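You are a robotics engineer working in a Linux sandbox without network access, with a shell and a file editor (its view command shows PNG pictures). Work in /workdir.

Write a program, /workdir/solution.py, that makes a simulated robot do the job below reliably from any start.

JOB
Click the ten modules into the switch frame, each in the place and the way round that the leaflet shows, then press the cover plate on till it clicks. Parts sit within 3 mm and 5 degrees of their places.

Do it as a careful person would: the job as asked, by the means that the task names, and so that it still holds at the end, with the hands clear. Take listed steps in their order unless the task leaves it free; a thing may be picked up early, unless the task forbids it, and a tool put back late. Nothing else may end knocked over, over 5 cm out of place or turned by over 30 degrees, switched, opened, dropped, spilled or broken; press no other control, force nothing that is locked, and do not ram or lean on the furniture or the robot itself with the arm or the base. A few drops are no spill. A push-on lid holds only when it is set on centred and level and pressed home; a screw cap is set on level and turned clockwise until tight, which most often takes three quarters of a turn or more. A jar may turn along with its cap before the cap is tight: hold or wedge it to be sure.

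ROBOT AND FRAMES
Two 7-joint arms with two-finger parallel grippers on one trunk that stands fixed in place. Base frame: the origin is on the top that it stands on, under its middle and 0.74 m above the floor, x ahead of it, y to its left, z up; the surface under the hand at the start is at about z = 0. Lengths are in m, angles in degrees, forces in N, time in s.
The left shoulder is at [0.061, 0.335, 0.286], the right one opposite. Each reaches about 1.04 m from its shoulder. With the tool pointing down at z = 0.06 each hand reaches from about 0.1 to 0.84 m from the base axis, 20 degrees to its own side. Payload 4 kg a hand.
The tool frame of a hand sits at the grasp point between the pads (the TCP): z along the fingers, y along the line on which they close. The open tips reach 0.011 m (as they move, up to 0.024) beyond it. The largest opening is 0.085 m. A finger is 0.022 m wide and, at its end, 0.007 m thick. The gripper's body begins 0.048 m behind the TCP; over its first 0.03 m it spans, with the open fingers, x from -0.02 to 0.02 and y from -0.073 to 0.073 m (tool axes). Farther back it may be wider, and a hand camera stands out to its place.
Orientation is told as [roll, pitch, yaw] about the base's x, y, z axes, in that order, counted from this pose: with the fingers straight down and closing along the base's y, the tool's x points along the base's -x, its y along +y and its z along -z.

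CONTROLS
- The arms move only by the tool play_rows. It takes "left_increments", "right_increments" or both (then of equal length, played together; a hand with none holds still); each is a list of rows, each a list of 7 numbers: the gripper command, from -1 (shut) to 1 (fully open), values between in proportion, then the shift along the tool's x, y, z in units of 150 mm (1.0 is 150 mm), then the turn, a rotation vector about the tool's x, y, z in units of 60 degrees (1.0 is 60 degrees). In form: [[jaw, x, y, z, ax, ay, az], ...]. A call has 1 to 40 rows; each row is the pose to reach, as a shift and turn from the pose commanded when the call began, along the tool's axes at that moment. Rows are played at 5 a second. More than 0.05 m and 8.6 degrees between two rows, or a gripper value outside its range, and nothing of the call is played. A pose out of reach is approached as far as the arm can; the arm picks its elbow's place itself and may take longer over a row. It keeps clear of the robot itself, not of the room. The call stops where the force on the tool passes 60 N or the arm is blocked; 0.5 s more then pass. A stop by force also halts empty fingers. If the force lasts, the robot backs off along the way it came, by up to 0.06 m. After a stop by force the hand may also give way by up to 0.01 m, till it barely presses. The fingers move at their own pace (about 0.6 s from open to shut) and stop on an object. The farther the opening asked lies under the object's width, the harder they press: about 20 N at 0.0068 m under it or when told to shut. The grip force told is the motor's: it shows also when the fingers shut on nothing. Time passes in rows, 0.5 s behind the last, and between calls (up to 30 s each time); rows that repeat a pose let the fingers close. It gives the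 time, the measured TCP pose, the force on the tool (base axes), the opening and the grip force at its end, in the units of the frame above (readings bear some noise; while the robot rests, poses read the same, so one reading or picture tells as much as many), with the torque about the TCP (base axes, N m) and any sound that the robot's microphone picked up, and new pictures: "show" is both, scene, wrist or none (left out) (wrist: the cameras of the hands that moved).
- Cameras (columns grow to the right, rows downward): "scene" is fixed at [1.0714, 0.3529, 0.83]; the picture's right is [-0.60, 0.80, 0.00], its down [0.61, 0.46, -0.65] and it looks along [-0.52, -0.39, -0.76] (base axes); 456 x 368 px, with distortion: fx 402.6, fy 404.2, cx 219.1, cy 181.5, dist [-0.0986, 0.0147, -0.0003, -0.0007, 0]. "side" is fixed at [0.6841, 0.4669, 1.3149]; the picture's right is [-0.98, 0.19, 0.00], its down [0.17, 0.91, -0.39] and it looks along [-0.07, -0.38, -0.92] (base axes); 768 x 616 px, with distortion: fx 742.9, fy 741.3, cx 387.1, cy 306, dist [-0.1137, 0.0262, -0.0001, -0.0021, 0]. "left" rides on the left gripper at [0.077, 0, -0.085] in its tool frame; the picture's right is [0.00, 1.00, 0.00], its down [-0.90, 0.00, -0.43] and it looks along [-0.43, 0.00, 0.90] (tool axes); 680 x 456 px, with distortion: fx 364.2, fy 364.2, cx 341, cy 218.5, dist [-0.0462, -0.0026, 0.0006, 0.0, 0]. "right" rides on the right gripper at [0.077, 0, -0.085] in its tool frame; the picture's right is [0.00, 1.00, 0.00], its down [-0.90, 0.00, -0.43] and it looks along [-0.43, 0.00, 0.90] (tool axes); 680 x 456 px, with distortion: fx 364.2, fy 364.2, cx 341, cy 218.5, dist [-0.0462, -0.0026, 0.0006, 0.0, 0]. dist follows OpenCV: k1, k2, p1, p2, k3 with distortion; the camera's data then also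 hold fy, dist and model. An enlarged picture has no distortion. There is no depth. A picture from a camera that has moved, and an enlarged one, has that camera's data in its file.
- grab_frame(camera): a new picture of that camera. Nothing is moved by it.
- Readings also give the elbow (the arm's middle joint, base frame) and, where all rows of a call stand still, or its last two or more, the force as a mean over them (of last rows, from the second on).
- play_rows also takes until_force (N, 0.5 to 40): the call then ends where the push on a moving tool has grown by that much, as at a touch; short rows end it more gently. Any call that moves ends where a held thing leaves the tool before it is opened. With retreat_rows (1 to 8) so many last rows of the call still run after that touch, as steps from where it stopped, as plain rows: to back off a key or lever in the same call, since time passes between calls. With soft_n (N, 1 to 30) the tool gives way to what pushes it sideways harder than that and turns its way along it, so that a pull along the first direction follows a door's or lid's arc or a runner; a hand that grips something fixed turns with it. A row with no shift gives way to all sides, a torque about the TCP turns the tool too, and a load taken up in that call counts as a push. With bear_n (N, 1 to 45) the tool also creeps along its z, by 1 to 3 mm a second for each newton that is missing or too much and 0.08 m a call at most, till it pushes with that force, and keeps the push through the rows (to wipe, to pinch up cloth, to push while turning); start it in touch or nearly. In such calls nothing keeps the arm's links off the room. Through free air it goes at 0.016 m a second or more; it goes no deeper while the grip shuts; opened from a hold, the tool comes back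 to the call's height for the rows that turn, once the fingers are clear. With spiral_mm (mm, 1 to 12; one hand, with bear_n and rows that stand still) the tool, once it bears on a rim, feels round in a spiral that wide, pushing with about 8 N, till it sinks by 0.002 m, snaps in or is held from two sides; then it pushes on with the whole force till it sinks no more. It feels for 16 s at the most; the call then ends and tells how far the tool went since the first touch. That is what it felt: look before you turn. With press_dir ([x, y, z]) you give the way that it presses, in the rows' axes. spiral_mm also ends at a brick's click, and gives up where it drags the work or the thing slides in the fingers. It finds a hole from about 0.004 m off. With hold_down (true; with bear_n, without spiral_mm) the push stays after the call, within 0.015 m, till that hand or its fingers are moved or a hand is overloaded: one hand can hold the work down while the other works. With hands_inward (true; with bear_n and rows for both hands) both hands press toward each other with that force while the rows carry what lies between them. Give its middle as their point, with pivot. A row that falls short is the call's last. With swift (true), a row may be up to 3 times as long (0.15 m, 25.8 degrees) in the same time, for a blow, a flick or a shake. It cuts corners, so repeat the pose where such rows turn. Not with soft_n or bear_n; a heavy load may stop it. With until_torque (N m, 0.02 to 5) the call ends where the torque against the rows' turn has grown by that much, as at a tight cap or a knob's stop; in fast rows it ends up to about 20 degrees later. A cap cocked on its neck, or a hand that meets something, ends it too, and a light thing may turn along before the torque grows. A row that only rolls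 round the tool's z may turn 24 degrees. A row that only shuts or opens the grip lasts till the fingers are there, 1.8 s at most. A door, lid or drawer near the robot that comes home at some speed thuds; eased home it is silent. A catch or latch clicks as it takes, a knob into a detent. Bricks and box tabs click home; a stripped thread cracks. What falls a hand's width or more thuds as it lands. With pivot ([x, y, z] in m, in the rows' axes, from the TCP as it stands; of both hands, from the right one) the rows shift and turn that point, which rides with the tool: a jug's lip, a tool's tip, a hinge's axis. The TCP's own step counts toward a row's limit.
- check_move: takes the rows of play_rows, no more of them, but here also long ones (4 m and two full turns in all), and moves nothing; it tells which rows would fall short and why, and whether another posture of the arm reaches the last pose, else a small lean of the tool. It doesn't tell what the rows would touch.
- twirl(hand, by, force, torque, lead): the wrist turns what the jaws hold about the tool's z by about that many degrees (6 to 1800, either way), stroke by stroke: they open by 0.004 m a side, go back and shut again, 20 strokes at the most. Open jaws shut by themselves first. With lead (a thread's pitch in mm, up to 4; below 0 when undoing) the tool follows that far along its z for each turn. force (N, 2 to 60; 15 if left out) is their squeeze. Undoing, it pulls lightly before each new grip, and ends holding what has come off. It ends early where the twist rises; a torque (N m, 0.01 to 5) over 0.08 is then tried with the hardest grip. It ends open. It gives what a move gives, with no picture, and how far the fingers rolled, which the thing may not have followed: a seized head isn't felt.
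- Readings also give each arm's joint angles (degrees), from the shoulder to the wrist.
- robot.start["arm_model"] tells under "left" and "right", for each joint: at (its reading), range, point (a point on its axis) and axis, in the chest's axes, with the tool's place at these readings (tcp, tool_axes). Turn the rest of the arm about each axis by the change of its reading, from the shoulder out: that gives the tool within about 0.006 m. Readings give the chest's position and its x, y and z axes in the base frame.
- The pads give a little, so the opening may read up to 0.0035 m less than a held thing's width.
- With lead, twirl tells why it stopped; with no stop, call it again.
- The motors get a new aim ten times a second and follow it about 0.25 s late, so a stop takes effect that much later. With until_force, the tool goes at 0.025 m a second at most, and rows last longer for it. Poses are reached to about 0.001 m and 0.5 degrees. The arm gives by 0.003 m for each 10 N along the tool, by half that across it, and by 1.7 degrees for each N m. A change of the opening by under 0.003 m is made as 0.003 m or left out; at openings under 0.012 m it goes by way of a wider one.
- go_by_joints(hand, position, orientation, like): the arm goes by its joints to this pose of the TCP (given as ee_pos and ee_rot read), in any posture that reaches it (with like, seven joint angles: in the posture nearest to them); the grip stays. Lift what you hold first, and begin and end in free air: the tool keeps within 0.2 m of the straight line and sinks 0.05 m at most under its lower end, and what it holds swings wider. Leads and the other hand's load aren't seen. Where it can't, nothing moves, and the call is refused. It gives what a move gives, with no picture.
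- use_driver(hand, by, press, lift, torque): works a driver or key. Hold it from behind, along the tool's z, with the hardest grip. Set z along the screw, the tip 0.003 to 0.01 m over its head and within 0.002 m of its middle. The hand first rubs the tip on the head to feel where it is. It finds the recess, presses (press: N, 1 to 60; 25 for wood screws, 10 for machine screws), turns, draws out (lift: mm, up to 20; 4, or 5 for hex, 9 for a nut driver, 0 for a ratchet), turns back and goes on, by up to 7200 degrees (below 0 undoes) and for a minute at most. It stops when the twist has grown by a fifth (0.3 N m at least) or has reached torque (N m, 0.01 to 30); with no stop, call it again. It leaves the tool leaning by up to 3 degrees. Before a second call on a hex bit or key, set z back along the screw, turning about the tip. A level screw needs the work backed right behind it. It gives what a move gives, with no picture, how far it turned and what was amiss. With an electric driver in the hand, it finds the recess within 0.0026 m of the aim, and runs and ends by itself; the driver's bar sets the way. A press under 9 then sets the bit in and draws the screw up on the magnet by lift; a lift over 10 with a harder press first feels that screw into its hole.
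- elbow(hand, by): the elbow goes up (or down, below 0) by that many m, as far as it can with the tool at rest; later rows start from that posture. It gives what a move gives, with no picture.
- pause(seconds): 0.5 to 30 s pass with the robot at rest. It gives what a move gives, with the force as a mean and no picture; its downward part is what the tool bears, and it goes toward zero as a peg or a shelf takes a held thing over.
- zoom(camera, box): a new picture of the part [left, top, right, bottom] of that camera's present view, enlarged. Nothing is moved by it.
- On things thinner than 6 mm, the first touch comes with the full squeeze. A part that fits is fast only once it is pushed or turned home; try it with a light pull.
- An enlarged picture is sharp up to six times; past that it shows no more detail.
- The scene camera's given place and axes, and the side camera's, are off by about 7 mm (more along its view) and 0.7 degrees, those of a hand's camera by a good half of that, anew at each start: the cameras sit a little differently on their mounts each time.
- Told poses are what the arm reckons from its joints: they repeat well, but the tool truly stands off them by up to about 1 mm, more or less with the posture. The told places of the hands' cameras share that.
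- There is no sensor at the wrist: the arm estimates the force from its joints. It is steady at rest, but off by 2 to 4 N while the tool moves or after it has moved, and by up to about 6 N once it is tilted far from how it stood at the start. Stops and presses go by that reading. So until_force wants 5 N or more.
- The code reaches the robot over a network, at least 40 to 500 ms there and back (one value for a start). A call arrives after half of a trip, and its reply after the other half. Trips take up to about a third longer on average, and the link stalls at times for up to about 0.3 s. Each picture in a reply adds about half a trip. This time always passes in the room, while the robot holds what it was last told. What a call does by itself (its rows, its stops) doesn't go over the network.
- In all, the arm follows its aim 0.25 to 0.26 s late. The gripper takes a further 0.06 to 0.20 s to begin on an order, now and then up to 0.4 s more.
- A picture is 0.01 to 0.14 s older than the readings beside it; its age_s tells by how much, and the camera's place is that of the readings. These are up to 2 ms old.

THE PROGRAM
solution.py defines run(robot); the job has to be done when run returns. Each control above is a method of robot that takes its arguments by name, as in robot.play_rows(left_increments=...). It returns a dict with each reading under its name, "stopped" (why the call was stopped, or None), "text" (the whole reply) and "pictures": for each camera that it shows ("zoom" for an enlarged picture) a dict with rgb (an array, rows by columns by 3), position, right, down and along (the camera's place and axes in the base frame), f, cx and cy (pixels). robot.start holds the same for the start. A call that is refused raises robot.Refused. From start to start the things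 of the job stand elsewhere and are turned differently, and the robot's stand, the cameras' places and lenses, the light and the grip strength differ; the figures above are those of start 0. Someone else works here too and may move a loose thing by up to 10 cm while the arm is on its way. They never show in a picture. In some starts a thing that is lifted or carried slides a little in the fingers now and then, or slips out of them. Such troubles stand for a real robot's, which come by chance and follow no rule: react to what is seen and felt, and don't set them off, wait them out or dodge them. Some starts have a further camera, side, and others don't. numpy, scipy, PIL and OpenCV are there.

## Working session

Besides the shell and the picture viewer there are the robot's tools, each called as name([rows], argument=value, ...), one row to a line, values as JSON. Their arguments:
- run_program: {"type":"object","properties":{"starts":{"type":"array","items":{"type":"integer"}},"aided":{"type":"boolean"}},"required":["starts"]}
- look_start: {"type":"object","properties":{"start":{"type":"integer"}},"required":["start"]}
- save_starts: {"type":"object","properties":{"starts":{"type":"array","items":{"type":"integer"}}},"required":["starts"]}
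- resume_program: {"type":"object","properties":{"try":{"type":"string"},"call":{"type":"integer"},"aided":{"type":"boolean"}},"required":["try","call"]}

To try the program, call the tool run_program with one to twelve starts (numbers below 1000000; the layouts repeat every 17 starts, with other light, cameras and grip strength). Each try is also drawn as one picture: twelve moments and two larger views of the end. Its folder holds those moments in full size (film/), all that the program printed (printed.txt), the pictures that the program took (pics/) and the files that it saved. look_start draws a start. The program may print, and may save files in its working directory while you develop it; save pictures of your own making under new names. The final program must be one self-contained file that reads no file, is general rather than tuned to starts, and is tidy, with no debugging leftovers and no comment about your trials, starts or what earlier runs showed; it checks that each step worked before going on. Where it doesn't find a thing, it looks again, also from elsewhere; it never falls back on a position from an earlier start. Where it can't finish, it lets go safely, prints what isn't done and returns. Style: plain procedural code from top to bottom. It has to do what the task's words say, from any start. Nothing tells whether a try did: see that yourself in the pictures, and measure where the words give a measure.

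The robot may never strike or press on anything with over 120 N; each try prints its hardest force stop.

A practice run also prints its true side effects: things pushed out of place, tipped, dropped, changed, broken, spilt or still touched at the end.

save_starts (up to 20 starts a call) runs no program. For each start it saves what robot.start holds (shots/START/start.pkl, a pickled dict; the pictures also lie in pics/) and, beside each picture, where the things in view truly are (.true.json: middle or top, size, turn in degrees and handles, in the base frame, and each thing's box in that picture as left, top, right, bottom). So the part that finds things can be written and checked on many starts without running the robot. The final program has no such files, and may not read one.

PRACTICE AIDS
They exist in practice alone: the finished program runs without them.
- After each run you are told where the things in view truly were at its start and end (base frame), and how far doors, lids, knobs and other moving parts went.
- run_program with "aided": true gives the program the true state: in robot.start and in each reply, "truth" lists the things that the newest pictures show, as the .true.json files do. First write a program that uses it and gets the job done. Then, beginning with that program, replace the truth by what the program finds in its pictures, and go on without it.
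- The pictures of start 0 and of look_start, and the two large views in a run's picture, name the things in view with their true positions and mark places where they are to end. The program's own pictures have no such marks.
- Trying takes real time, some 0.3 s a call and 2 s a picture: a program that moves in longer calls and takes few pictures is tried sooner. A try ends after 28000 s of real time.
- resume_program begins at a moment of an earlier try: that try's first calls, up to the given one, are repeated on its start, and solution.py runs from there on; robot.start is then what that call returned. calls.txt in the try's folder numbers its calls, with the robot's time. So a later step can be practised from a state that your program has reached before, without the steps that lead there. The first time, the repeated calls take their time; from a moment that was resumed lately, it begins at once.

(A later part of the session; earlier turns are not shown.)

```bash
cd /workdir && cat src/62_survey.py src/75_fit.py
```

```text
# ---------------------------------------------------------------- the survey

def cells_in(blocks, margin):
    """The map cells under these blocks or within the margin of them."""
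    mask = np.zeros(CELLS.shape[:2], np.uint8)
    for corners in block_corners([(T, half + margin) for T, half in blocks]):
        indices = ((corners[:, :2] - CELLS[0, 0]) / CELL).round().astype(np.int32)
        cv2.fillConvexPoly(mask, cv2.convexHull(np.ascontiguousarray(indices[:, ::-1])), 1)
    return mask > 0


def work_area():
    """The cells of the bench that a hand can reach."""
    reach = np.min([np.linalg.norm(CELLS - arm.shoulder[:2], axis=2) for arm in world.arms.values()], 0)
    taken = [block(world.wall, (-2, -0.03, 0), (2, 1, 0)),
             block(world.leaflet, (-LEAFLET_WIDTH / 2, 0, 0), (LEAFLET_WIDTH / 2, LEAFLET_DEPTH, 0))]
    taken += [beam(a, b, radius) for a, b, radius in stand() if a[2] == 0]
    return (cv2.erode(np.uint8(world.bench), np.ones((5, 5))) > 0) & (reach < 0.98) & (CELLS[..., 0] > 0) & ~cells_in(taken, 0.008)


def survey(focus):
    """Takes wide views from above, first round the focus, until all the work area has been seen.

    After each one it yields the views so far and the cells that they have seen steeply.
    """
    unseen, views = work_area(), []
    seen = np.zeros_like(unseen)
    nearness = np.exp(-np.linalg.norm(CELLS - focus[:2], axis=2) / 0.25)
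    while unseen.sum() > 100:
        crowd = cv2.GaussianBlur(np.float32(unseen), (0, 0), 0.08 / CELL) * unseen * nearness
        aim = cells_at(0).reshape(-1, 3)[crowd.argmax()]
        unseen &= np.linalg.norm(CELLS - aim[:2], axis=2) > 0.08
        try:
            view = wide_view(bring_camera(aim, 0.45))
        except Setback:
            continue
        camera = eye(view)[:3, 3]
        steep = np.linalg.norm(CELLS - camera[:2], axis=2) < camera[2]
        open_pixels = view.open & ~silhouette(view, block_corners(furniture()))
        seen |= steep & (sample(open_pixels, project(view, cells_at(0))) > 0.99)
        unseen = opened(unseen & ~seen & ~cells_in(furniture(), 0), 4)
        views.append(view)
        yield views, seen


def find_flat_part(view, shape, guess, radius):
    """The pose of the frame or cover near a rough guess, or None."""
    T = guess
    for heights, yaws, within, cell in (([0], range(-90, 90, 2), radius, 2), (range(-9, 10, 2), (-1, 0, 1), 0.008, 1)):
        guesses = [(shape, T @ flat_pose(0, 0, height * MM, yaw)) for height, yaw in grid(heights, yaws)]
        _, T = max(search(view, guesses, within, cell * MM), key=first)
    T, match = fit(view, shape, T, leeway((3, 3, 3), (1, 1, 2)), reaches=(2, 1.5, 1, 0.7, 0.4))
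    return T if support(match) > 0.7 and match.visible.sum() > 60 else None


def levelled(T, height):
    return flat_pose(T[0, 3], T[1, 3], height, heading(T[:, 0]))


def calibrate(hand):
    """Looks at the frame from several sides, and finds how the camera sits on the hand and where the frame is."""
    sights, guess = [], world.frame
    inward = heading(guess[:3, 3] - world.arms[hand].shoulder)
    for distance, lean, side in ((0.36, 13, 0), (0.24, 25, 90), (0.22, 45, 0), (0.24, 25, -90), (0.24, 13, 180)):
        try:
            bring_camera(guess[:3, 3], distance, [hand], (lean, lean - 13, lean + 13), inward + side + np.arange(-40, 41, 10),
                         wish=lambda along: 3 * np.linalg.norm(along - turn(Z, inward + side) @ turn(Y, -lean) @ -Z))
        except Setback:
            continue
        view = close_view(hand, guess[:3, 3], 0.12)
        T = find_flat_part(view, FRAME, guess, 0.04)
        if T is not None:
            sights.append((view, match_edges(view, FRAME, T, 0.5 * MM, view.open)))
            guess = levelled(T, FRAME_HEIGHT)
    if len(sights) < 3:
        raise Setback("the frame was not seen well enough")
    frame_freedom, mount_freedom = leeway((20, 20, 0.1), (0, 0, 5)), leeway((4, 4, 4), (0.7, 0.7, 0.7))

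    def residuals(x):
        frame, error = nudged(guess, frame_freedom @ x[:6]), nudged(pose(), mount_freedom @ x[6:])
        return np.concatenate([misfit(view, FRAME, frame, match, view.told @ error) / (2 * MM) for view, match in sights] + [x])

    x = least_squares(residuals, np.zeros(12)).x
    world.mount_errors[hand] = nudged(pose(), mount_freedom @ x[6:])
    world.frame = nudged(guess, frame_freedom @ x[:6])
    return [view for view, _ in sights]


def with_label_in_front(frame, views):
    """The frame's pose turned so that its label, a pale strip on the board, lies toward -y."""
    pale = []
    for side in (-1, 1):
        points = apply(frame, grid(np.arange(-45, 46, 3), side * np.arange(74, 81, 2), [(BOARD_HEIGHT - FRAME_HEIGHT) / MM]) * MM)
        flags = []
        for view in views:
            pixels = [project(view, points)]
            visible = (sample(view.open, pixels)[0] > 0.99) & ~hidden(points, eye(view)[:3, 3], FRAME, frame)
            flags += list(sample(wood_pixels(view), pixels)[0][visible] < 0.5)
        pale.append(np.mean(flags) if flags else 0)
    if abs(pale[0] - pale[1]) < 0.2:
        raise Setback("the frame's label was not found")
    return frame if pale[0] > pale[1] else frame @ pose(axes=turn(Z, 180))


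def find_frame():
    """Finds the frame, and on it how the hands' cameras sit."""
    for views, _ in survey(apply(world.leaflet, -0.25 * Y)):
        guess = rough_frame(views)
        if guess is not None:
            try:
                world.frame = guess
                hand = working_hand()
                close_views = calibrate(hand) + calibrate(other_hand(hand))
                world.frame = with_label_in_front(world.frame, close_views)
                return
            except Setback:
                world.frame = None
    raise Setback("the frame was not found")


def find_cover(views):
    """The cover's pose if these views show it, else None."""
    guess = rough_cover(views)
    if guess is None:
        return None
    hand = bring_camera(guess[:3, 3], 0.33, leans=(13, 25, 38, 50))
    T = find_flat_part(close_view(hand, guess[:3, 3], 0.14), COVER, guess, 0.04)
    return None if T is None else levelled(T, T[2, 3])


def blobs(views, seen):
    """What stands on the seen cells of the bench beside the known things, as blocks."""
    known = furniture()[:1] + furniture()[2:] + [module_block(module) for module in world.modules]
    _, solid = bench_map(views, 0.012, block_corners([(T, half + 0.003) for T, half in known]))
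    solid = opened(solid & seen & work_area() & ~cells_in(furniture(), 0), 3)
    count, labels = cv2.connectedComponents(np.uint8(solid))
    found = []
    for label in range(1, count):
        middle, size, yaw = cv2.minAreaRect(np.float32(CELLS[labels == label]))
        if np.sum(labels == label) >= 20:
            half = np.array(size) / 2 + CELL
            found.append(block(flat_pose(*middle, 0, yaw), (*-half, 0), (*half, 0.04)))
    return found


def judge_module(view, shape, T, match):
    """How well a module at T explains the picture: edges all round it, no wood inside, and wood outside."""
    mask = silhouette(view, [apply(T, corners) for corners in shape["corners"]])
    sides = [sample(mask, [match.pixels + side * 0.8 * MM * match.scale * match.normals])[0] > 0.5 for side in (-1, 1)]
    rim = match.visible & (sides[0] != sides[1])
    round_it = np.mean(np.minimum(match.weights[rim] / 0.6, 1)) if rim.sum() > 12 else 0
    depth = cv2.distanceTransform(mask, cv2.DIST_L2, 3) - cv2.distanceTransform(1 - mask, cv2.DIST_L2, 3)
    depth, wood = depth / match.scale / MM, wood_pixels(view)
    brightness = view.rgb[..., 1] / world.wood_colours[view.camera][1]
    inside = share(wood & (brightness > 0.42) & (brightness < 1.5), (depth > 1) & (view.open > 0))
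    outside = share(wood, (depth < -1) & (depth > -4) & (view.open > 0))
    return round_it - 2 * inside, 0.5 * outside + 0.3 * support(match)


def find_module(view, point, radius=0.025):
    """The module that lies within the radius of this point of the bench, or None."""
    states = [(double, way, flat_pose(*point[:2], 0, yaw) @ rest) for (double, way), rest in REST.items()
              for yaw in range(0, 180 if way in ("upright", "face") else 360, 8)]
    covers = block_corners(furniture()[:1] + furniture()[2:])
    results = search(view, [(MODULE[double], T) for double, _, T in states], radius, 1.2 * MM, covers)
    tried, choices = [], []
    for index in np.argsort([-score for score, _ in results]):
        (double, way, _), T = states[index], results[index][1]
        if len(tried) < 16 and not any(state == (double, way) and apart(T, other)[1] < 20 for state, other in tried):
            tried.append(((double, way), T))
            T, match = fit(view, MODULE[double], T, leeway((3, 3, 0.5), (0.2, 0.2, 5)), covers=covers)
            likeness, bonus = judge_module(view, MODULE[double], T, match)
            usual = way == "upright" or (way == "side" and not double)
            choices.append((likeness + bonus + 0.1 * usual,
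                            SimpleNamespace(pose=T, double=double, way=way, kind=None, slot=None, failures=0)))
    score, module = max(choices, key=first)
    return module if score > 1.4 else None


def read_face(view, module):
    """The kind of an upright module and its pose with y toward the top of its face, or None if that is unclear."""
    light = WOOD / world.wood_colours[view.camera]
    choices = []
    for kind, patches in FACES.items():
        if (kind in DOUBLE_KINDS) != module.double:
            continue
        points = (np.array([patch[:3] for patch in patches]) + grid(*[(-1, -0.5, 0, 0.5, 1)] * 2, [0])[:, None]) * MM
        for yaw in range(0, 180 if kind == "blank" else 360, 90 if module.double else 180):
            T = module.pose @ pose(axes=turn(Z, yaw))
            pixels = project(view, apply(T, points))
            errors = np.log((sample(view.rgb, pixels) * light + 15) / (np.array([patch[3] for patch in patches]) + 15))
            errors -= 0.6 * errors.mean(1, keepdims=True)
            choices.append((np.sqrt(np.mean(errors ** 2, axis=(1, 2))).min(), kind, T))
    best, second = sorted(choices, key=first)[:2]
    return best[1:] if best[0] < 0.22 and best[0] < 0.7 * second[0] else None


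def middle_of(module):
    return apply(module.pose, Z * FLANGE_HIGH / 2)


def find_modules(views, seen):
    """Looks closely at each unknown thing in these views; what is no module counts as clutter."""
    world.clutter = blobs(views, seen)
    waiting = [thing for thing in world.clutter if thing[1].max() < 0.06]
    while waiting:
        hand = working_hand()
        waiting.sort(key=lambda thing: not sees(hand, thing[0][:3, 3]))
        thing = waiting.pop(0)
        point = thing[0][:3, 3] * [1, 1, 0.6]
        if not sees(hand, point):
            hand = bring_camera(point, 0.4)
        module = find_module(close_view(hand, point, 0.055), point)
        if module and all(np.linalg.norm(middle_of(module) - middle_of(other)) > 0.018 for other in world.modules):
            world.modules.append(module)
            world.clutter = [other for other in world.clutter if other is not thing]


def sees(hand, point, module=None):
    """Whether the hand's camera, where it is now, has a steep and open view of the point, or the module there."""
    camera = world.cameras[hand]
    T = tool(hand) @ camera.mount
    local, ray = apply(np.linalg.inv(T), point), T[:3, 3] - point
    pixel = local[:2] / local[2] * camera.f + camera.centre
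    line = np.linspace([*point + 0.05 * ray / np.linalg.norm(ray), 0.025], [*point + 0.9 * ray, 0.01], 12)
    return (local[2] > 0 and ray[2] > 0.8 * np.linalg.norm(ray) and np.all(pixel > 60) and pixel[0] < camera.size[0] - 60
            and pixel[1] < camera.centre[1] + 30 and clearance(line, obstacles(hand, module)) > 0)


def find_parts(focus):
    """Surveys the bench until the cover and all ten modules are known."""
    for views, seen in survey(focus):
        correct_leaflet(views)
        if world.cover is None:
            world.cover = find_cover(views)
        find_modules(views, seen)
        world.bare = world.bare & ~seen | bench_map(views, 0.012)[0] & seen
        if world.cover is not None and len(world.modules) >= 10:
            return


# ---------------------------------------------------------------- clicking the modules in

HOVER = FLANGE_LOW + 0.016  # this far above its seat a module clears its neighbours


def seat(frame, slot):
    row, column = slot
    return frame @ pose(np.array([SLOT_X[column], ROW_Y[row], 0]) * MM - FLANGE_LOW * Z)


def kind_for(slot):
    return LEAFLET_ROWS[slot[0]][slot[1]]


def open_slots():
    return [slot for slot in product(range(2), range(5)) if all(module.slot != slot for module in world.modules)]


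def pad_corners(hand):
    """The two corners of the fingertips' end, the lower one first."""
    corners = apply(tool(hand), [(side * PAD_HALF_WIDTH, 0, tip_depth(opening(hand))) for side in (-1, 1)])
    return corners[corners[:, 2].argsort()]


def plan_fit(module, slot):
    """The pick and the posture over the slot for an upright module, or None. The pads stay above the flange's foot."""
    all_grips = list(grips(module, holds(module)[0], range(-24, 25, 8), module.pose[2, 3] + FLANGE_LOW + 1.5 * MM))
    choices = []
    for pick in pick_choices(module, all_grips):
        T = seat(world.frame, slot) @ pick.grip.pose
        posture, cost = reach_cost(pick.hand, T, shifted(T, STAND_OFF * Z), pick.blocks, pick.posture)
        balls = hand_balls(pick.gap)
        if cost < np.inf and clearance(placed(T, balls[balls[:, 3] > 0.01]), pick.blocks) > 0.008:
            choices.append((pick.cost + cost + abs(pick.grip.tilt) / 8, pick, posture))
    return min(choices, key=first)[1:] if choices else None


def frame_as_seen(hand, covers=()):
    """The frame's pose in a picture taken from where the hand is, so that the errors of the arm cancel out."""
    view = close_view(hand, world.frame[:3, 3], 0.13)
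    blocks = [(T, half + MM) for T, half in map(module_block, world.modules) if T[2, 3] > FRAME_HEIGHT / 2]
    frame, match = fit(view, FRAME, world.frame, leeway((2, 2, 1.5), (0.4, 0.4, 0.5)), (2.5, 2, 1.5, 1, 0.7, 0.4),
                       block_corners(blocks) + list(covers))
    if support(match) < 0.6 or match.visible.sum() < 40:
        raise Setback("the frame could not be seen from the hand")
    return frame


def enter_slot(slot):
    """Lowers the load into the slot, as far as it goes without force."""
    load = world.load
    for _ in range(3):
        slide_exactly(load.hand, shifted(seat(world.frame, slot), HOVER * Z) @ np.linalg.inv(load.held))
        planned = load.held
        if not measure_load() or apart(load.held, planned)[1] > 12 or apart(load.held, planned)[0] > 8 * MM:
            raise Setback("the module has slid in the fingers")
        T = seat(frame_as_seen(load.hand), slot) @ np.linalg.inv(load.held)
        slide_exactly(load.hand, shifted(T, HOVER * Z))
        height = lower(load.hand, shifted(T, 1.5 * MM * Z))
        follow_load()
        if height < 8 * MM:
            return
        slide(load.hand, shifted(tool(load.hand), (HOVER - height) * Z), step=0.008)
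    raise Setback("the module does not enter its slot")


def press_on_flange(hand, module):
    """Presses with a fingertip on either end of the flange, beside the rocker. Returns whether it clicked."""
    clicks = world.clicks
    slide(hand, gap=FLANGE_LENGTH - 7 * MM, rest=0)
    low, high = pad_corners(hand)
    tip = low if high[2] - low[2] > 1.5 * MM else (low + high) / 2
    T = shifted(tool(hand), apply(module.pose, FLANGE_HIGH * Z) - tip)
    slide_exactly(hand, shifted(T, 0.02 * Z))
    if lower(hand, T) < 8 * MM and world.clicks == clicks:
        press(hand)
    slide(hand, backed_off(tool(hand)), step=0.012, rest=1)
    return world.clicks > clicks


def height_in_slot(hand, module):
    """How far the module stands above its seat; it must show its face the right way round."""
    target = seat(frame_as_seen(hand), module.slot)
    view = close_view(hand, middle_of(module), 0.05)
    module.pose, match = fit(view, FLANGE[module.double], shifted(target, MM * Z), leeway((0.3, 0.3, 2), (0.5, 0.5, 0.5)),
                             reaches=(1.5, 1, 0.7, 0.4))
    kind, T = read_face(view, module) or (None, None)
    if kind != module.kind or apart(T, target)[1] > 5:
        return np.inf
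    return T[2, 3] - target[2, 3]


def fit_module(module, slot, pick, posture):
    hand, clicks = pick.hand, world.clicks
    pick_up(module, pick)
    carry(shifted(seat(world.frame, slot), STAND_OFF * Z) @ pick.grip.pose, posture)
    enter_slot(slot)
    if world.clicks == clicks and apply(np.linalg.inv(module.pose), pad_corners(hand)[0])[2] > FLANGE_LOW:
        press(hand)
    module.slot, module.pose = slot, seat(world.frame, slot)
    let_go(hand, 0.008)
    height = height_in_slot(hand, module)
    if world.clicks == clicks and not press_on_flange(hand, module):
        height = height_in_slot(hand, module)
    if world.clicks == clicks and height > MM:
        raise Setback(f"the {module.kind} has not clicked in")


def work_on(module, slots):
    """Takes the module one step further: upright, known, into one of these slots."""
    if module.way != "upright":
        move_module(module)
    elif module.kind is None:
        identify(module)
    else:
        slot = next(slot for slot in slots if kind_for(slot) == module.kind)
        plan = plan_fit(module, slot)
        if plan:
            fit_module(module, slot, *plan)
        else:
            module.failures += 0.5
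            move_module(module)


def next_module_step():
    """One step toward filling the first row that has an open slot."""
    slots = [slot for slot in open_slots() if slot[0] == open_slots()[0][0]]
    useful = [module for module in world.modules if module.slot is None and module.kind in [None, *map(kind_for, slots)]]
    if world.lost_at is not None or not useful:
        focus, world.lost_at = world.frame[:3, 3] if world.lost_at is None else world.lost_at, None
        if not useful:
            world.modules = [module for module in world.modules if module.slot]
        find_parts(focus)
        return
    place = tool(working_hand())[:3, 3]
    module = min(useful, key=lambda each: each.failures - 0.5 * (each.way == "upright") + np.linalg.norm(middle_of(each) - place))
    try:
        work_on(module, slots)
    except Setback:
        module.failures += 1
        raise
```

```bash
cd /workdir && cat src/70_handle.py src/80_cover.py src/90_run.py
```

```text
# ---------------------------------------------------------------- picking modules up and setting them down

STAND_OFF = 0.06  # from here the hand looks at what it is about to take, and here it arrives with what it brings
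PAD_HALF_WIDTH = 11 * MM


def holds(module):
    """The ways to hold a module as it lies: the closing axis, the point for the fingertips and the width."""
    wider = 2 * WIDER * module.double
    ends, sides, depth = (Y, 26.5, 44.6), (X, 26.5, 22 + wider), (Z, 16.5, 33 + 5 * module.double)
    ways = {"upright": (ends, sides), "side": (ends, depth), "end": (sides, depth),
            "face": ((Y, 11, 38), (X, 11, 18.6 + wider))}
    return [(axis, Z * height * MM, width * MM) for axis, height, width in ways[module.way]]


def grips(module, hold, tilts, floor):
    """Grips for one hold, tilted about its closing axis, with the fingertips as deep as this height allows.

    A grip is the tool's pose in the module's frame, the width held, and a cost for its tilt.
    """
    axis, point, width = hold
    closing, tips = module.pose[:3, :3] @ axis, apply(module.pose, point)
    level = np.cross(closing, -Z) / np.linalg.norm(closing[:2])
    for tilt, flip in grid(tilts, (0, 180)):
        axes = np.c_[level, closing, np.cross(level, closing)] @ turn(Z, flip) @ turn(Y, tilt)
        deeper = min(6 * MM, (tips[2] - PAD_HALF_WIDTH * abs(axes[2, 0]) - floor) / -axes[2, 2])
        T = pose(tips + axes[:, 2] * (deeper - tip_depth(width)), axes)
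        yield SimpleNamespace(pose=np.linalg.inv(module.pose) @ T, width=width, tilt=tilt)


def backed_off(T, distance=STAND_OFF):
    return T @ pose((0, 0, -distance))


def reach_cost(hand, T, before, blocks, near):
    """The posture for the pose before T, and the cost of going there from near and on to T."""
    posture, cost = best_posture(hand, T, blocks, near)
    if cost == np.inf:
        return None, np.inf
    outset, more = best_posture(hand, before, blocks, posture)
    if more == np.inf or np.abs(outset - posture).max() > 35:
        return None, np.inf
    return outset, cost + more / 2


def finger_room(T, width, blocks):
    """The opening to use round a thing of this width at T, and a cost that grows as the room for the hand shrinks."""
    poses = np.array([backed_off(T, distance) for distance in (0, 0.012, 0.03, STAND_OFF)] + [shifted(T, 0.03 * Z)])
    for spare, cost in ((0.015, 0), (0.008, 2)):
        balls = hand_balls(width + spare)
        balls[balls[:, 3] > 0.01, 3] += 0.006
        if clearance(placed(poses, balls), blocks).min() > 0.002:
            return width + spare, cost
    return None, np.inf


def pick_choices(module, all_grips):
    """The hands and grips that can take the module, the easiest first."""
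    choices = []
    for hand in HANDS:
        blocks = obstacles(hand, module)
        for grip in all_grips:
            T = module.pose @ grip.pose
            gap, cost = finger_room(T, grip.width, blocks)
            if gap:
                posture, more = reach_cost(hand, T, backed_off(T), blocks, joints(hand))
                cost += more + 1.0 * (hand in world.parked) + world.random.uniform(0, 2 * module.failures)
                choices.append(SimpleNamespace(cost=cost, hand=hand, grip=grip, gap=gap, posture=posture, blocks=blocks))
    return sorted((choice for choice in choices if choice.cost < np.inf), key=lambda choice: choice.cost)


def free_spots(hand, module, count=10):
    """Bare places on the bench, near the frame and in easy reach of the hand, each with a cost."""
    things = furniture() + world.clutter + [module_block(other) for other in world.modules if other is not module]
    bare = (world.bare | cells_in([module_block(module)], 0.015)) & work_area() & ~cells_in(things, 0)
    room = cv2.distanceTransform(np.uint8(bare), cv2.DIST_L2, 5) * CELL
    reach = np.linalg.norm(CELLS - world.arms[hand].shoulder[:2], axis=2)
    costs = (4 * np.linalg.norm(CELLS - world.frame[:2, 3], axis=2) + 15 * np.maximum(np.abs(reach - 0.48) - 0.08, 0)
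             + 40 * np.maximum(0.08 - room, 0) + np.where(room < 0.045, np.inf, 0))
    spots = []
    while len(spots) < count and costs.min() < np.inf:
        spot = CELLS.reshape(-1, 2)[costs.argmin()]
        spots.append((spot, costs.min()))
        costs[np.linalg.norm(CELLS - spot, axis=2) < 0.06] = np.inf
    return spots


def standing_up_cost(hand, module, T, blocks):
    """How hard it would be to stand the module up if it lay on its side at T."""
    lying = SimpleNamespace(pose=T, double=module.double, way="side")
    poses = [T @ grip.pose for grip in grips(lying, holds(lying)[0], (-40, 40), 3.5 * MM) if grip.pose[2, 2] < 0]
    return min(best_posture(hand, T, blocks, world.parking[hand])[1] + finger_room(T, FLANGE_LENGTH, blocks)[1] for T in poses)


def set_down_choice(module, pick, way):
    """The cheapest place and turn for setting the module down this way up: cost, its pose there and the posture."""
    choices = []
    for rest in (REST[module.double, way], REST[module.double, way] @ HALF_TURN):
        tilt = np.degrees(np.arccos(-(rest @ pick.grip.pose)[2, 2].clip(-1, 1)))
        for (spot, cost), yaw in product(free_spots(pick.hand, module) if tilt < 62 else [], range(0, 360, 30)):
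            target = flat_pose(*spot, 0, yaw) @ rest
            T = target @ pick.grip.pose
            cost += finger_room(T, pick.grip.width, pick.blocks)[1] + (tilt / 35) ** 2
            if cost < np.inf:
                posture, more = reach_cost(pick.hand, T, shifted(T, STAND_OFF * Z), pick.blocks, pick.posture)
                if more < np.inf and way == "side":
                    more += standing_up_cost(pick.hand, module, target, pick.blocks)
                choices.append((cost + more, target, posture))
        if way == "upright":
            break
    return min(choices, key=first, default=(np.inf, None, None))


def plan_move(module):
    """How to bring the module to a better place, upright if it can be: the pick, the way up, its pose and posture."""
    main, other = holds(module)
    aims = {"upright": ["upright"], "side": ["upright", "side"], "end": ["upright", "end"], "face": ["side", "face"]}
    for way, hold in product(aims[module.way], (main, other)):
        choices = []
        rest = REST[module.double, way]
        all_grips = [grip for grip in grips(module, hold, range(-50, 51, 10), 3.5 * MM)
                     if min((rest @ grip.pose)[2, 2], (rest @ HALF_TURN @ grip.pose)[2, 2]) < -0.47]
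        picks = sorted(pick_choices(module, all_grips), key=lambda pick: pick.cost + (pick.grip.tilt / 35) ** 2 * (way == module.way))
        for pick in picks[:8]:
            cost, target, posture = set_down_choice(module, pick, way)
            if cost < np.inf:
                choices.append((pick.cost + (pick.grip.tilt / 35) ** 2 + cost, pick, way, target, posture))
            if len(choices) == 3:
                break
        if choices:
            return min(choices, key=first)[1:]
    raise Setback("no hand can move the module")


def look_again(hand, module, radius=0.012):
    """Corrects the module's pose from a close view, and reads its face. A module that is not there is forgotten."""
    view = close_view(hand, middle_of(module), 0.05)
    shape, covers = MODULE[module.double], block_corners(furniture()[:1])
    turns = [nudged(module.pose, np.radians([0, 0, 0, 0, 0, yaw])) for yaw in range(-12, 13, 4)]
    starts = [module.pose, max(search(view, [(shape, T) for T in turns], radius, 0.8 * MM, covers), key=first)[1]]
    fits = [fit(view, shape, T, leeway((3, 3, 1), (0.3, 0.3, 4)), covers=covers) for T in starts]
    likeness, T = max(((judge_module(view, shape, T, match)[0], T) for T, match in fits), key=first)
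    if likeness < 0.62:
        forget(module)
        raise Setback("a module is not where it was")
    module.pose = T
    if module.way == "upright":
        module.kind, module.pose = read_face(view, module) or (module.kind, T)


def identify(module):
    """Reads the face of an upright module."""
    hand = working_hand()
    if module.failures or not sees(hand, middle_of(module), module):
        hand = bring_camera(middle_of(module), 0.22)
    look_again(hand, module)
    if module.kind is None:
        if module.failures > 1:
            forget(module)
        raise Setback("a module's face could not be read")


def forget(module):
    world.modules = [other for other in world.modules if other is not module]
    world.lost_at = middle_of(module)


def follow_load():
    """Checks that the fingers still hold the module, and moves its pose along with them."""
    load = world.load
    load.module.pose = tool(load.hand) @ load.held
    if abs(opening(load.hand) - load.width) > 5 * MM:
        forget(load.module)
        world.load = None
        raise Setback("the module is not between the fingers")


def pick_up(module, pick):
    """Takes the module and lifts it. It becomes the load, with held as its pose in the tool frame."""
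    hand, kind = pick.hand, module.kind
    take_turn(hand)
    slide(hand, gap=pick.gap, rest=0)
    travel(hand, backed_off(module.pose @ pick.grip.pose), pick.posture)
    look_again(hand, module)
    T = module.pose @ pick.grip.pose
    if module.kind != kind or apart(T, tool(hand))[1] > 25 or finger_room(T, pick.grip.width, pick.blocks)[0] is None:
        raise Setback("the module cannot be taken as planned")
    slide(hand, backed_off(T, 0.035), rest=1)
    if lower(hand, T) > 1.5 * MM:
        forget(module)
        raise Setback("the fingers met something")
    slide(hand, gap=0, rest=0)
    world.load = SimpleNamespace(hand=hand, module=module, width=pick.grip.width, held=np.linalg.inv(tool(hand)) @ module.pose)
    follow_load()
    slide(hand, shifted(tool(hand), STAND_OFF * Z), step=0.012, rest=0)
    follow_load()


def carry(T, posture):
    """Takes the tool to T with its load."""
    load = world.load
    corners = apply(load.held, np.vstack(MODULE[load.module.double]["corners"]))
    travel(load.hand, T, posture, np.c_[corners, np.zeros(len(corners))], load.module)
    follow_load()


def measure_load():
    """Finds how the module sits in the fingers, where it can slide and turn. Returns whether that is clear."""
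    follow_load()
    load = world.load
    view = close_view(load.hand, middle_of(load.module), 0.045)
    shape, T = MODULE[load.module.double], tool(load.hand)
    freedom = leeway((2, 1, 2), (0.7, 4, 0.7), T[:3, :3])
    results = []
    for slips in ([(0, 0, 0)], grid((-6, -3, 0, 3, 6), (0, 4, 8), (-24, -12, 0, 12, 24))):
        for x, z, angle in slips:
            about_pads = pose((x * MM, 0, 0.018 + z * MM), turn(Y, angle)) @ pose((0, 0, -0.018))
            found, match = fit(view, shape, T @ about_pads @ load.held, freedom, reaches=(2, 1.4, 1, 0.6, 0.4))
            results.append((judge_module(view, shape, found, match)[0] + support(match), found))
        score, found = max(results, key=first)
        if score > 1.7:
            break
    if score > 1.2:
        load.module.pose, load.held = found, np.linalg.inv(T) @ found
    return score > 1.2


def let_go(hand, spare=0.015):
    """Opens the fingers by this much and draws the hand back."""
    world.load = None
    slide(hand, gap=min(opening(hand) + spare, FULL_OPENING), rest=0)
    slide(hand, backed_off(tool(hand)), step=0.012, rest=1)


def set_down(way, target, posture):
    """Carries the load to its target pose on the bench and leaves it there."""
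    load = world.load
    carry(shifted(target, STAND_OFF * Z) @ np.linalg.inv(load.held), posture)
    measure_load()
    T = target @ np.linalg.inv(load.held)
    slide(load.hand, shifted(T, 0.045 * Z), rest=1)
    height = lower(load.hand, shifted(T, -MM * Z), force=8)
    follow_load()
    if height > 8 * MM:
        world.clutter.append(block(flat_pose(*target[:2, 3], 0, 0), (-0.04, -0.04, 0), (0.04, 0.04, 0.04)))
        raise Setback("the place for the module is taken")
    load.module.pose, load.module.way = shifted(target, (tool(load.hand) - T)[:3, 3] * [1, 1, 0]), way
    let_go(load.hand)


def move_module(module):
    """Sets the module down at a free place, upright if that can be done in one go."""
    pick, way, target, posture = plan_move(module)
    pick_up(module, pick)
    set_down(way, target, posture)


def put_back():
    """Sets the load down at a free place, upright if it can be."""
    load = world.load
    slide(load.hand, shifted(tool(load.hand), max(0.1 - middle_of(load.module)[2], 0) * Z), step=0.012)
    measure_load()
    grip = SimpleNamespace(pose=np.linalg.inv(load.held), width=load.width)
    pick = SimpleNamespace(hand=load.hand, grip=grip, posture=joints(load.hand), blocks=obstacles(load.hand, load.module))
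    for way in ("upright", "side", "end", "face"):
        cost, target, posture = set_down_choice(load.module, pick, way)
        if cost < np.inf:
            return set_down(way, target, posture)
    raise Setback("there is no place for the module")


# ---------------------------------------------------------------- the cover

COVER_GAP = COVER_BAR + 0.016


def cover_seat(frame):
    return frame @ pose(COVER_THICKNESS * Z)


def cover_balls(held):
    """The cover as points in the tool frame."""
    points = apply(held, grid(np.linspace(-89, 89, 5), np.linspace(-74, 74, 5), (-8, 0)) * MM)
    return np.c_[points, np.zeros(len(points))]


def plan_cover():
    """How to take the cover by its middle bar and bring it over the frame: hand, grip, half turn or none, two postures."""
    cover = SimpleNamespace(pose=world.cover)
    floor = max(world.cover[2, 3] - COVER_THICKNESS + 0.7 * MM, 2 * MM)
    choices = []
    for hand in HANDS:
        blocks = obstacles(hand)
        for grip in grips(cover, (Y, -COVER_THICKNESS / 2 * Z, COVER_BAR), range(-50, 51, 5), floor):
            T = world.cover @ grip.pose
            outset, cost = reach_cost(hand, T, shifted(T, 0.1 * Z), blocks, joints(hand))
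            balls = hand_balls(COVER_GAP)
            if cost == np.inf or clearance(placed(T, balls[balls[:, 3] > 0.01]), blocks) < 0.004:
                continue
            for flip in (pose(), HALF_TURN):
                T = cover_seat(world.frame) @ flip @ grip.pose
                posture, more = reach_cost(hand, shifted(T, 0.015 * Z), shifted(T, STAND_OFF * Z), blocks, outset)
                turned = apart(world.cover, world.frame @ flip)[1] > 90
                choices.append((cost + more + abs(grip.tilt) / 15 + 20 * turned, hand, grip, flip, outset, posture))
    return cheapest(choices, "no hand can bring the cover to the frame")[1:]


def cover_as_seen(hand, guess, freedom):
    view = close_view(hand, guess[:3, 3], 0.14)
    T, match = fit(view, COVER, guess, freedom, reaches=(4, 3, 2, 1.5, 1, 0.7, 0.4))
    return T if support(match) > 0.7 and match.visible.sum() > 60 else None


def fit_cover():
    hand, grip, flip, outset, posture = plan_cover()
    take_turn(hand)
    slide(hand, gap=COVER_GAP, rest=0)
    travel(hand, shifted(world.cover @ grip.pose, 0.1 * Z), outset)
    cover = cover_as_seen(hand, world.cover, leeway((4, 4, 1.5), (0.3, 0.3, 2)))
    T = cover @ grip.pose
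    slide(hand, shifted(T, 0.03 * Z))
    cover = cover_as_seen(hand, cover, leeway((2, 2, 1.5), (0.3, 0.3, 1)))
    T = cover @ grip.pose
    slide_exactly(hand, shifted(T, 0.015 * Z))
    lower(hand, T)
    slide(hand, gap=0, rest=0)
    held = np.linalg.inv(tool(hand)) @ cover
    world.cover = None
    slide(hand, shifted(tool(hand), 0.1 * Z), step=0.008)
    held = np.linalg.inv(tool(hand)) @ cover_as_seen(hand, tool(hand) @ held, leeway((2, 1, 2), (0.7, 4, 0.7), tool(hand)[:3, :3]))
    target = cover_seat(world.frame) @ flip
    travel(hand, shifted(target, STAND_OFF * Z) @ np.linalg.inv(held), posture, cover_balls(held))
    checkpoint('over')
    for height in (0.04, 0.026):
        slide_exactly(hand, shifted(target, height * Z) @ np.linalg.inv(held))
        cover = cover_as_seen(hand, tool(hand) @ held, leeway((2, 1, 2), (0.7, 4, 0.7), tool(hand)[:3, :3]))
        held = np.linalg.inv(tool(hand)) @ cover
        show(close_view(hand, cover[:3, 3], .2), [(FRAME, world.frame, None)], 'over')
    slide_exactly(hand, shifted(target, 0.016 * Z) @ np.linalg.inv(held))
    slide(hand, gap=COVER_BAR + 4 * MM, rest=0)
    slide(hand, shifted(tool(hand), 0.06 * Z), step=0.008)
    cover = cover_as_seen(hand, shifted(target, 0.003 * Z), leeway((2, 2, 4), (2, 2, 1)))
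    checkpoint('laid')


# ---------------------------------------------------------------- the job

def set_up(robot):
    """Fills the world from the robot's start, and returns the start's pictures as views."""
    start = robot.start
    vars(world).update(
        robot=robot, now=dict(start), random=np.random.default_rng(1), parked=set(), cameras={}, mount_errors={},
        arms={hand: read_arm(start["arm_model"][hand], start["chest position"]) for hand in HANDS},
        gaps=dict.fromkeys(HANDS, FULL_OPENING), wood={}, wood_counts={}, wood_colours={}, clicks=0, load=None,
        parking={}, bare=np.zeros(CELLS.shape[:2], bool), lost_at=None, leaflet=None, wall=None, bench=None, frame=None,
        cover=None, modules=[], clutter=[])
    views = [make_view(camera, picture) for camera, picture in start["pictures"].items()]
    for view in views:
        learn_wood(view)
        if view.camera in HANDS:
            world.cameras[view.camera] = SimpleNamespace(mount=np.linalg.inv(tool(view.camera)) @ view.told,
                                                         f=view.f, centre=view.centre, size=view.open.shape[::-1])
    return views


def recover():
    """After a setback: empties the working hand and draws it back into free air."""
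    hand = working_hand()
    for _ in range(3):
        try:
            if world.load:
                follow_load()
                put_back()
            elif clearance(placed(tool(hand), hand_balls(opening(hand))), obstacles(hand)) < 0.015:
                let_go(hand, 0.006)
            return
        except Setback:
            continue


def run(robot):
    find_leaflet(set_up(robot))
    world.parking = {hand: parking_posture(hand) for hand in HANDS}
    find_frame()
    find_parts(world.frame[:3, 3])
    for _ in range(60):
        if not open_slots():
            break
        try:
            next_module_step()
        except Setback:
            recover()
    checkpoint('filled')
    fit_cover()
```

```bash
cd /workdir && cat dev/log.py dev/rp.py dev/x2.py dev/build.py dev/ed.py; sed -n '/def press/,/^def travel/p' src_v1/40_move.py; ls; ls runs* tries* 2>/dev/null | head -40
```

```text
import pickle, time as _time, functools, traceback, sys
DEV = SimpleNamespace(n=0, out=open('calls.pk', 'wb') if __name__ != 'replay' else None, k=0, dir='.')
def _pack(r):
    r = dict(r); r['pictures'] = {c: dict(p, rgb=cv2.imencode('.png', p['rgb'], [cv2.IMWRITE_PNG_COMPRESSION, 1])[1]) for c, p in (r.get('pictures') or {}).items()}
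    return r
np.set_printoptions(legacy='1.25', suppress=True, linewidth=200)
DEV.log = open('log.txt', 'w') if DEV.out else sys.stdout
def L(*a): print('[%d %.0fs]' % (DEV.n, world.now['t']), *a, file=DEV.log, flush=True)
def P(T): return '(%.1f %.1f %.1f | %.1f %.1f)' % (*T[:3, 3] * 1e3, heading(T[:, 0]) if abs(T[2, 0]) < .7 else heading(T[:, 1]) - 90, np.degrees(np.arccos(np.clip(abs(T[2, 2]), 0, 1))))
_command = command
def command(name, **a):
    try: r = _command(name, **a)
    except Setback as e:
        L('REFUSED', e)
        if DEV.out: pickle.dump((name, a, str(e)), DEV.out)
        raise
    DEV.n += 1
    if DEV.out: pickle.dump((name, a, _pack(r)), DEV.out); DEV.out.flush()
    extra = [l for l in r['text'].split('\n') if not l.startswith(('t:', 'left', 'right', 'chest'))]
    if name not in ('zoom', 'grab_frame') and (extra or r['stopped']): L(name, r['stopped'] and r['stopped'][:70], [e[:90] for e in extra if not e.startswith('stopped')])
    return r
def show(view, items, tag):
    im = np.uint8(np.clip(view.rgb[:, :, ::-1] * (110 / np.median(view.rgb.max(2))) ** .7, 0, 255)); im[view.open == 0] //= 2
    for shape, T, m in items:
        px, _, vis = edge_pixels(view, shape, T)
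        for k, u in enumerate(px):
            if (m.visible if m else vis)[k]: cv2.circle(im, u.round().astype(int).tolist(), 1, (0, 255, 0) if m is None or m.weights[k] > .25 else (0, 0, 255), -1)
    DEV.k += 1; cv2.imwrite('%s/v%03d_%d_%s.jpg' % (DEV.dir, DEV.n, DEV.k, tag), im)
def checkpoint(tag):
    w = {k: v for k, v in vars(world).items() if k != 'robot'}
    pickle.dump(w, open('%s/w%03d_%s.pk' % (DEV.dir, DEV.n, tag), 'wb'))
def wrap(name, after):
    f = globals()[name]
    def g(*a, **k):
        try: r = f(*a, **k)
        except Setback as e: L(name, 'SETBACK', e); raise
        after(r, *a, **k); return r
    globals()[name] = g
def _fm(r, view, point, *a, **k):
    L('module near', point[:2].round(3), r and (r.double, r.way, (middle_of(r) * 1e3).round(1), P(r.pose)), 'judged', sorted(DEV.j, key=lambda x: -x[0] - x[1])[:3]); DEV.j = []
    show(view, [(MODULE[r.double], r.pose, None)] if r else [], 'mod')
DEV.j = []
wrap('judge_module', lambda r, *a: DEV.j.append(tuple(round(float(x), 2) for x in r)))
wrap('find_module', _fm)
def _ff(r, view, shape, *a):
    m = r is not None and match_edges(view, shape, r, .0005, view.open); L('flat', r is not None and (P(r), round(support(m), 2))); show(view, [(shape, r, m)] if m else [], 'flat')
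wrap('find_flat_part', _ff)
wrap('calibrate', lambda r, h: L('cal', h, P(world.frame), (world.mount_errors[h][:3, 3] * 1e3).round(2), Rotation.from_matrix(world.mount_errors[h][:3, :3]).as_rotvec(degrees=True).round(2)))
wrap('wide_view', lambda r, h: show(r, [], 'wide'))
wrap('plan_way', lambda r, h, goal, *a, **k: len(r) > 1 and L('vias', len(r) - 1))
wrap('travel', lambda r, h, T, q, *a, **k: DEV.verbose and L('travel', h, P(T), 'q', q.round(), 'dq', np.abs(joints(h) - q).max().round(1)))
DEV.verbose = True
def begin(robot):
    if DEV.out: pickle.dump(('start', {}, _pack(robot.start)), DEV.out)

def M(m): return '%s/%s%s %s' % (m.kind, m.way, '2' if m.double else '', P(m.pose))
_cv = close_view
def close_view(*a): DEV.view = _cv(*a); return DEV.view
def _la(r, hand, m, *a):
    L('again', M(m), 'judged', DEV.j); DEV.j = []; show(DEV.view, [(MODULE[m.double], m.pose, None)], 'again')
wrap('look_again', _la)
_ml = measure_load
def measure_load():
    ld = world.load; held = ld.held; DEV.j = []; r = _ml(); m = ld.module; view = DEV.view
    d = ld.held @ np.linalg.inv(held); c = np.array([0, 0, .018]); match = match_edges(view, MODULE[m.double], m.pose, .0005, view.open)
    L('held: slip', ((apply(d, c) - c) * 1e3).round(2), Rotation.from_matrix(d[:3, :3]).as_rotvec(degrees=True).round(1), r, 'like %.2f sup %.2f' % (max(j[0] for j in DEV.j), support(match)), 'gap', opening(ld.hand), len(DEV.j)); DEV.j = []
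    show(view, [(MODULE[m.double], m.pose, match)], 'held'); return r
wrap('plan_move', lambda r, m: L('plan_move', M(m), r[0].hand, 'tilt', r[0].grip.tilt, 'w', r[0].grip.width, 'gap', round(r[0].gap, 3), 'cost %.1f' % r[0].cost, '->', r[1], P(r[2])))
wrap('plan_fit', lambda r, m, s: L('plan_fit', M(m), s, r and (r[0].hand, r[0].grip.tilt, r[1].round())))
def _sl(r, hand, T=None, *a, **k):
    k.pop('press_dir', 0)
    if DEV.verbose: L(' slide', k, T is not None and ((tool(hand) - T)[:3, 3] * 1e3).round(1), 'z %.1f' % (tool(hand)[2, 3] * 1e3), 'F', r[hand + '_contact_force'], 'gap', opening(hand))
wrap('slide', _sl)
def _fs(r, hand, *a):
    m = match_edges(DEV.view, FRAME, r, .0005, DEV.view.open); L('frame seen', ((r - world.frame)[:3, 3] * 1e3).round(1), '%.1f' % apart(r, world.frame)[1]); show(DEV.view, [(FRAME, r, m)], 'frame')
wrap('frame_as_seen', _fs)
def _hs(r, hand, m): L('HEIGHT in slot %.1f' % (r * 1e3), M(m)); show(DEV.view, [(FLANGE[m.double], m.pose, None)], 'slot')
wrap('height_in_slot', _hs)
def _cs(r, hand, guess, *a):
    T = guess if r is None else r; m = match_edges(DEV.view, COVER, T, .0005, DEV.view.open)
    L('cover seen', r is not None and P(r), 'guess', P(guess), 'sup %.2f' % support(m), m.visible.sum()); show(DEV.view, [(COVER, T, m)], 'cover')
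wrap('cover_as_seen', _cs)
wrap('plan_cover', lambda r, *a: L('plan_cover', r[0], r[1].tilt, r[3].round(), r[4].round()))
wrap('press', lambda r, h: L('PRESS', r))
wrap('press_on_flange', lambda r, *a: L('FLANGE PRESS', r))
wrap('next_module_step', lambda r: checkpoint('step'))
wrap('recover', lambda r: (L('recovered', world.load), checkpoint('recovered')))
wrap('find_parts', lambda r, f: (L('PARTS', len(world.modules), [(T[:2, 3].round(3), h[:2].round(3)) for T, h in world.clutter]), checkpoint('found')))
def resume(robot, path):
    begin(robot); vars(world).update(pickle.load(open(glob.glob('/workdir/runs/' + path + '*')[0], 'rb'))); world.robot = robot; world.now.update(robot.start)
import glob
_run = run
def run(robot):
    begin(robot); _run(robot)
import sys,pickle,glob,os
from build import source
exec(compile(source(),'src','exec'))
np.set_printoptions(legacy='1.25', suppress=True, linewidth=200)
def calls(run):
    out=[]; now={}
    with open(run+'/calls.pk','rb') as f:
        while True:
            try:
                n,a,r=pickle.load(f)
                if not isinstance(r,str): r=now=dict(now,**r)
                out.append((n,a,r))
            except EOFError: return out
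def unpack(r): return dict(r,pictures={c:dict(p,rgb=cv2.imdecode(p['rgb'],1)) for c,p in r['pictures'].items()})
def good(run): return [c for c in calls(run) if not isinstance(c[2],str)]
def state(run,n):
    f=[w for w in sorted(glob.glob(run+'/w*.pk')) if int(os.path.basename(w)[1:].split('_')[0])<=n] or sorted(glob.glob(run+'/w*.pk'))[:1]
    vars(world).update(pickle.load(open(f[-1],'rb')))
def view_at(C,n):
    name,a,r=C[n]; r=unpack(r); world.now=dict(r); return make_view(a['camera'],r['pictures']['zoom' if name=='zoom' else a['camera']])
def draw(view,items=()):
    im = np.uint8(np.clip(view.rgb[:, :, ::-1] * (110 / np.median(view.rgb.max(2))) ** .7, 0, 255)); im[view.open == 0] //= 2
    for shape,T in items:
        m=match_edges(view,shape,T,.0005,view.open)
        for u,v,w in zip(m.pixels,m.visible,m.weights):
            if v: cv2.circle(im,u.round().astype(int).tolist(),1,(0,255,0) if w>.25 else (0,0,255),-1)
    return im
def run(robot):
    resume(robot, '011_start54321/w*laid'); h = working_hand()
    slide(h, shifted(tool(h), .03 * Z), gap=0)
    T = pose(apply(world.frame, COVER_THICKNESS * Z) + tip_depth(0) * Z, turn(Z, 180) @ DOWN)
    best = min((best_posture(h, shifted(t, .06 * Z), obstacles(h), joints(h))[::-1] + (t,) for t in (T, T @ HALF_TURN)), key=first)
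    T = best[2]; travel(h, shifted(T, .06 * Z), best[1])
    c = cover_as_seen(h, cover_seat(world.frame), leeway((2, 2, 3), (1, 1, 1)))
    L('left', lower(h, shifted(T, -.002 * Z)))
    for f in (8, 12, 16, 20, 25, 30, 35, 40, 45):
        r = slide(h, rest=9, bear_n=f); L('   at', (tool(h) - T)[2, 3] * 1e3, r.get('heard'))
        if r.get('heard'): break
    slide(h, shifted(T, .06 * Z)); slide(h, shifted(T, .06 * Z))
    c = cover_as_seen(h, cover_seat(world.frame), leeway((2, 2, 3), (1, 1, 1)))
import glob,sys
def source(): return ''.join(open(f).read() for f in sorted(glob.glob('/workdir/src/*.py')))
if __name__=='__main__':
    s=source()
    for f in sys.argv[1:]: s+='\n\n'+open(f).read()
    open('/workdir/solution.py','w').write(s); print(s.count('\n'),'lines')
def sub(f,a,b):
    f='/workdir/'+f; s=open(f).read(); assert s.count(a)==1,(f,s.count(a),a); open(f,'w').write(s.replace(a,b))
def press(hand):
    """Pushes straight down, harder and harder, until something clicks. Returns whether it did."""
    clicks = world.clicks
    for force in (25, 35, 45):
        if world.clicks == clicks:
            slide(hand, rest=9, bear_n=force, press_dir=(-tool(hand)[2, :3]).tolist())
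    return world.clicks > clicks


def travel(hand, T, posture, load=np.zeros((0, 4)), spare=None):
dev
pics
runs
shots
solution.py
src
src_v1
start0
view
runs:
002_start0
003_start0
005_start0
006_start0
007_start0
008_start0
008_start16
008_start54321
009_start1
009_start16
009_start54321
010_start54321
011_start0
011_start16
011_start54321
012_start54321
```

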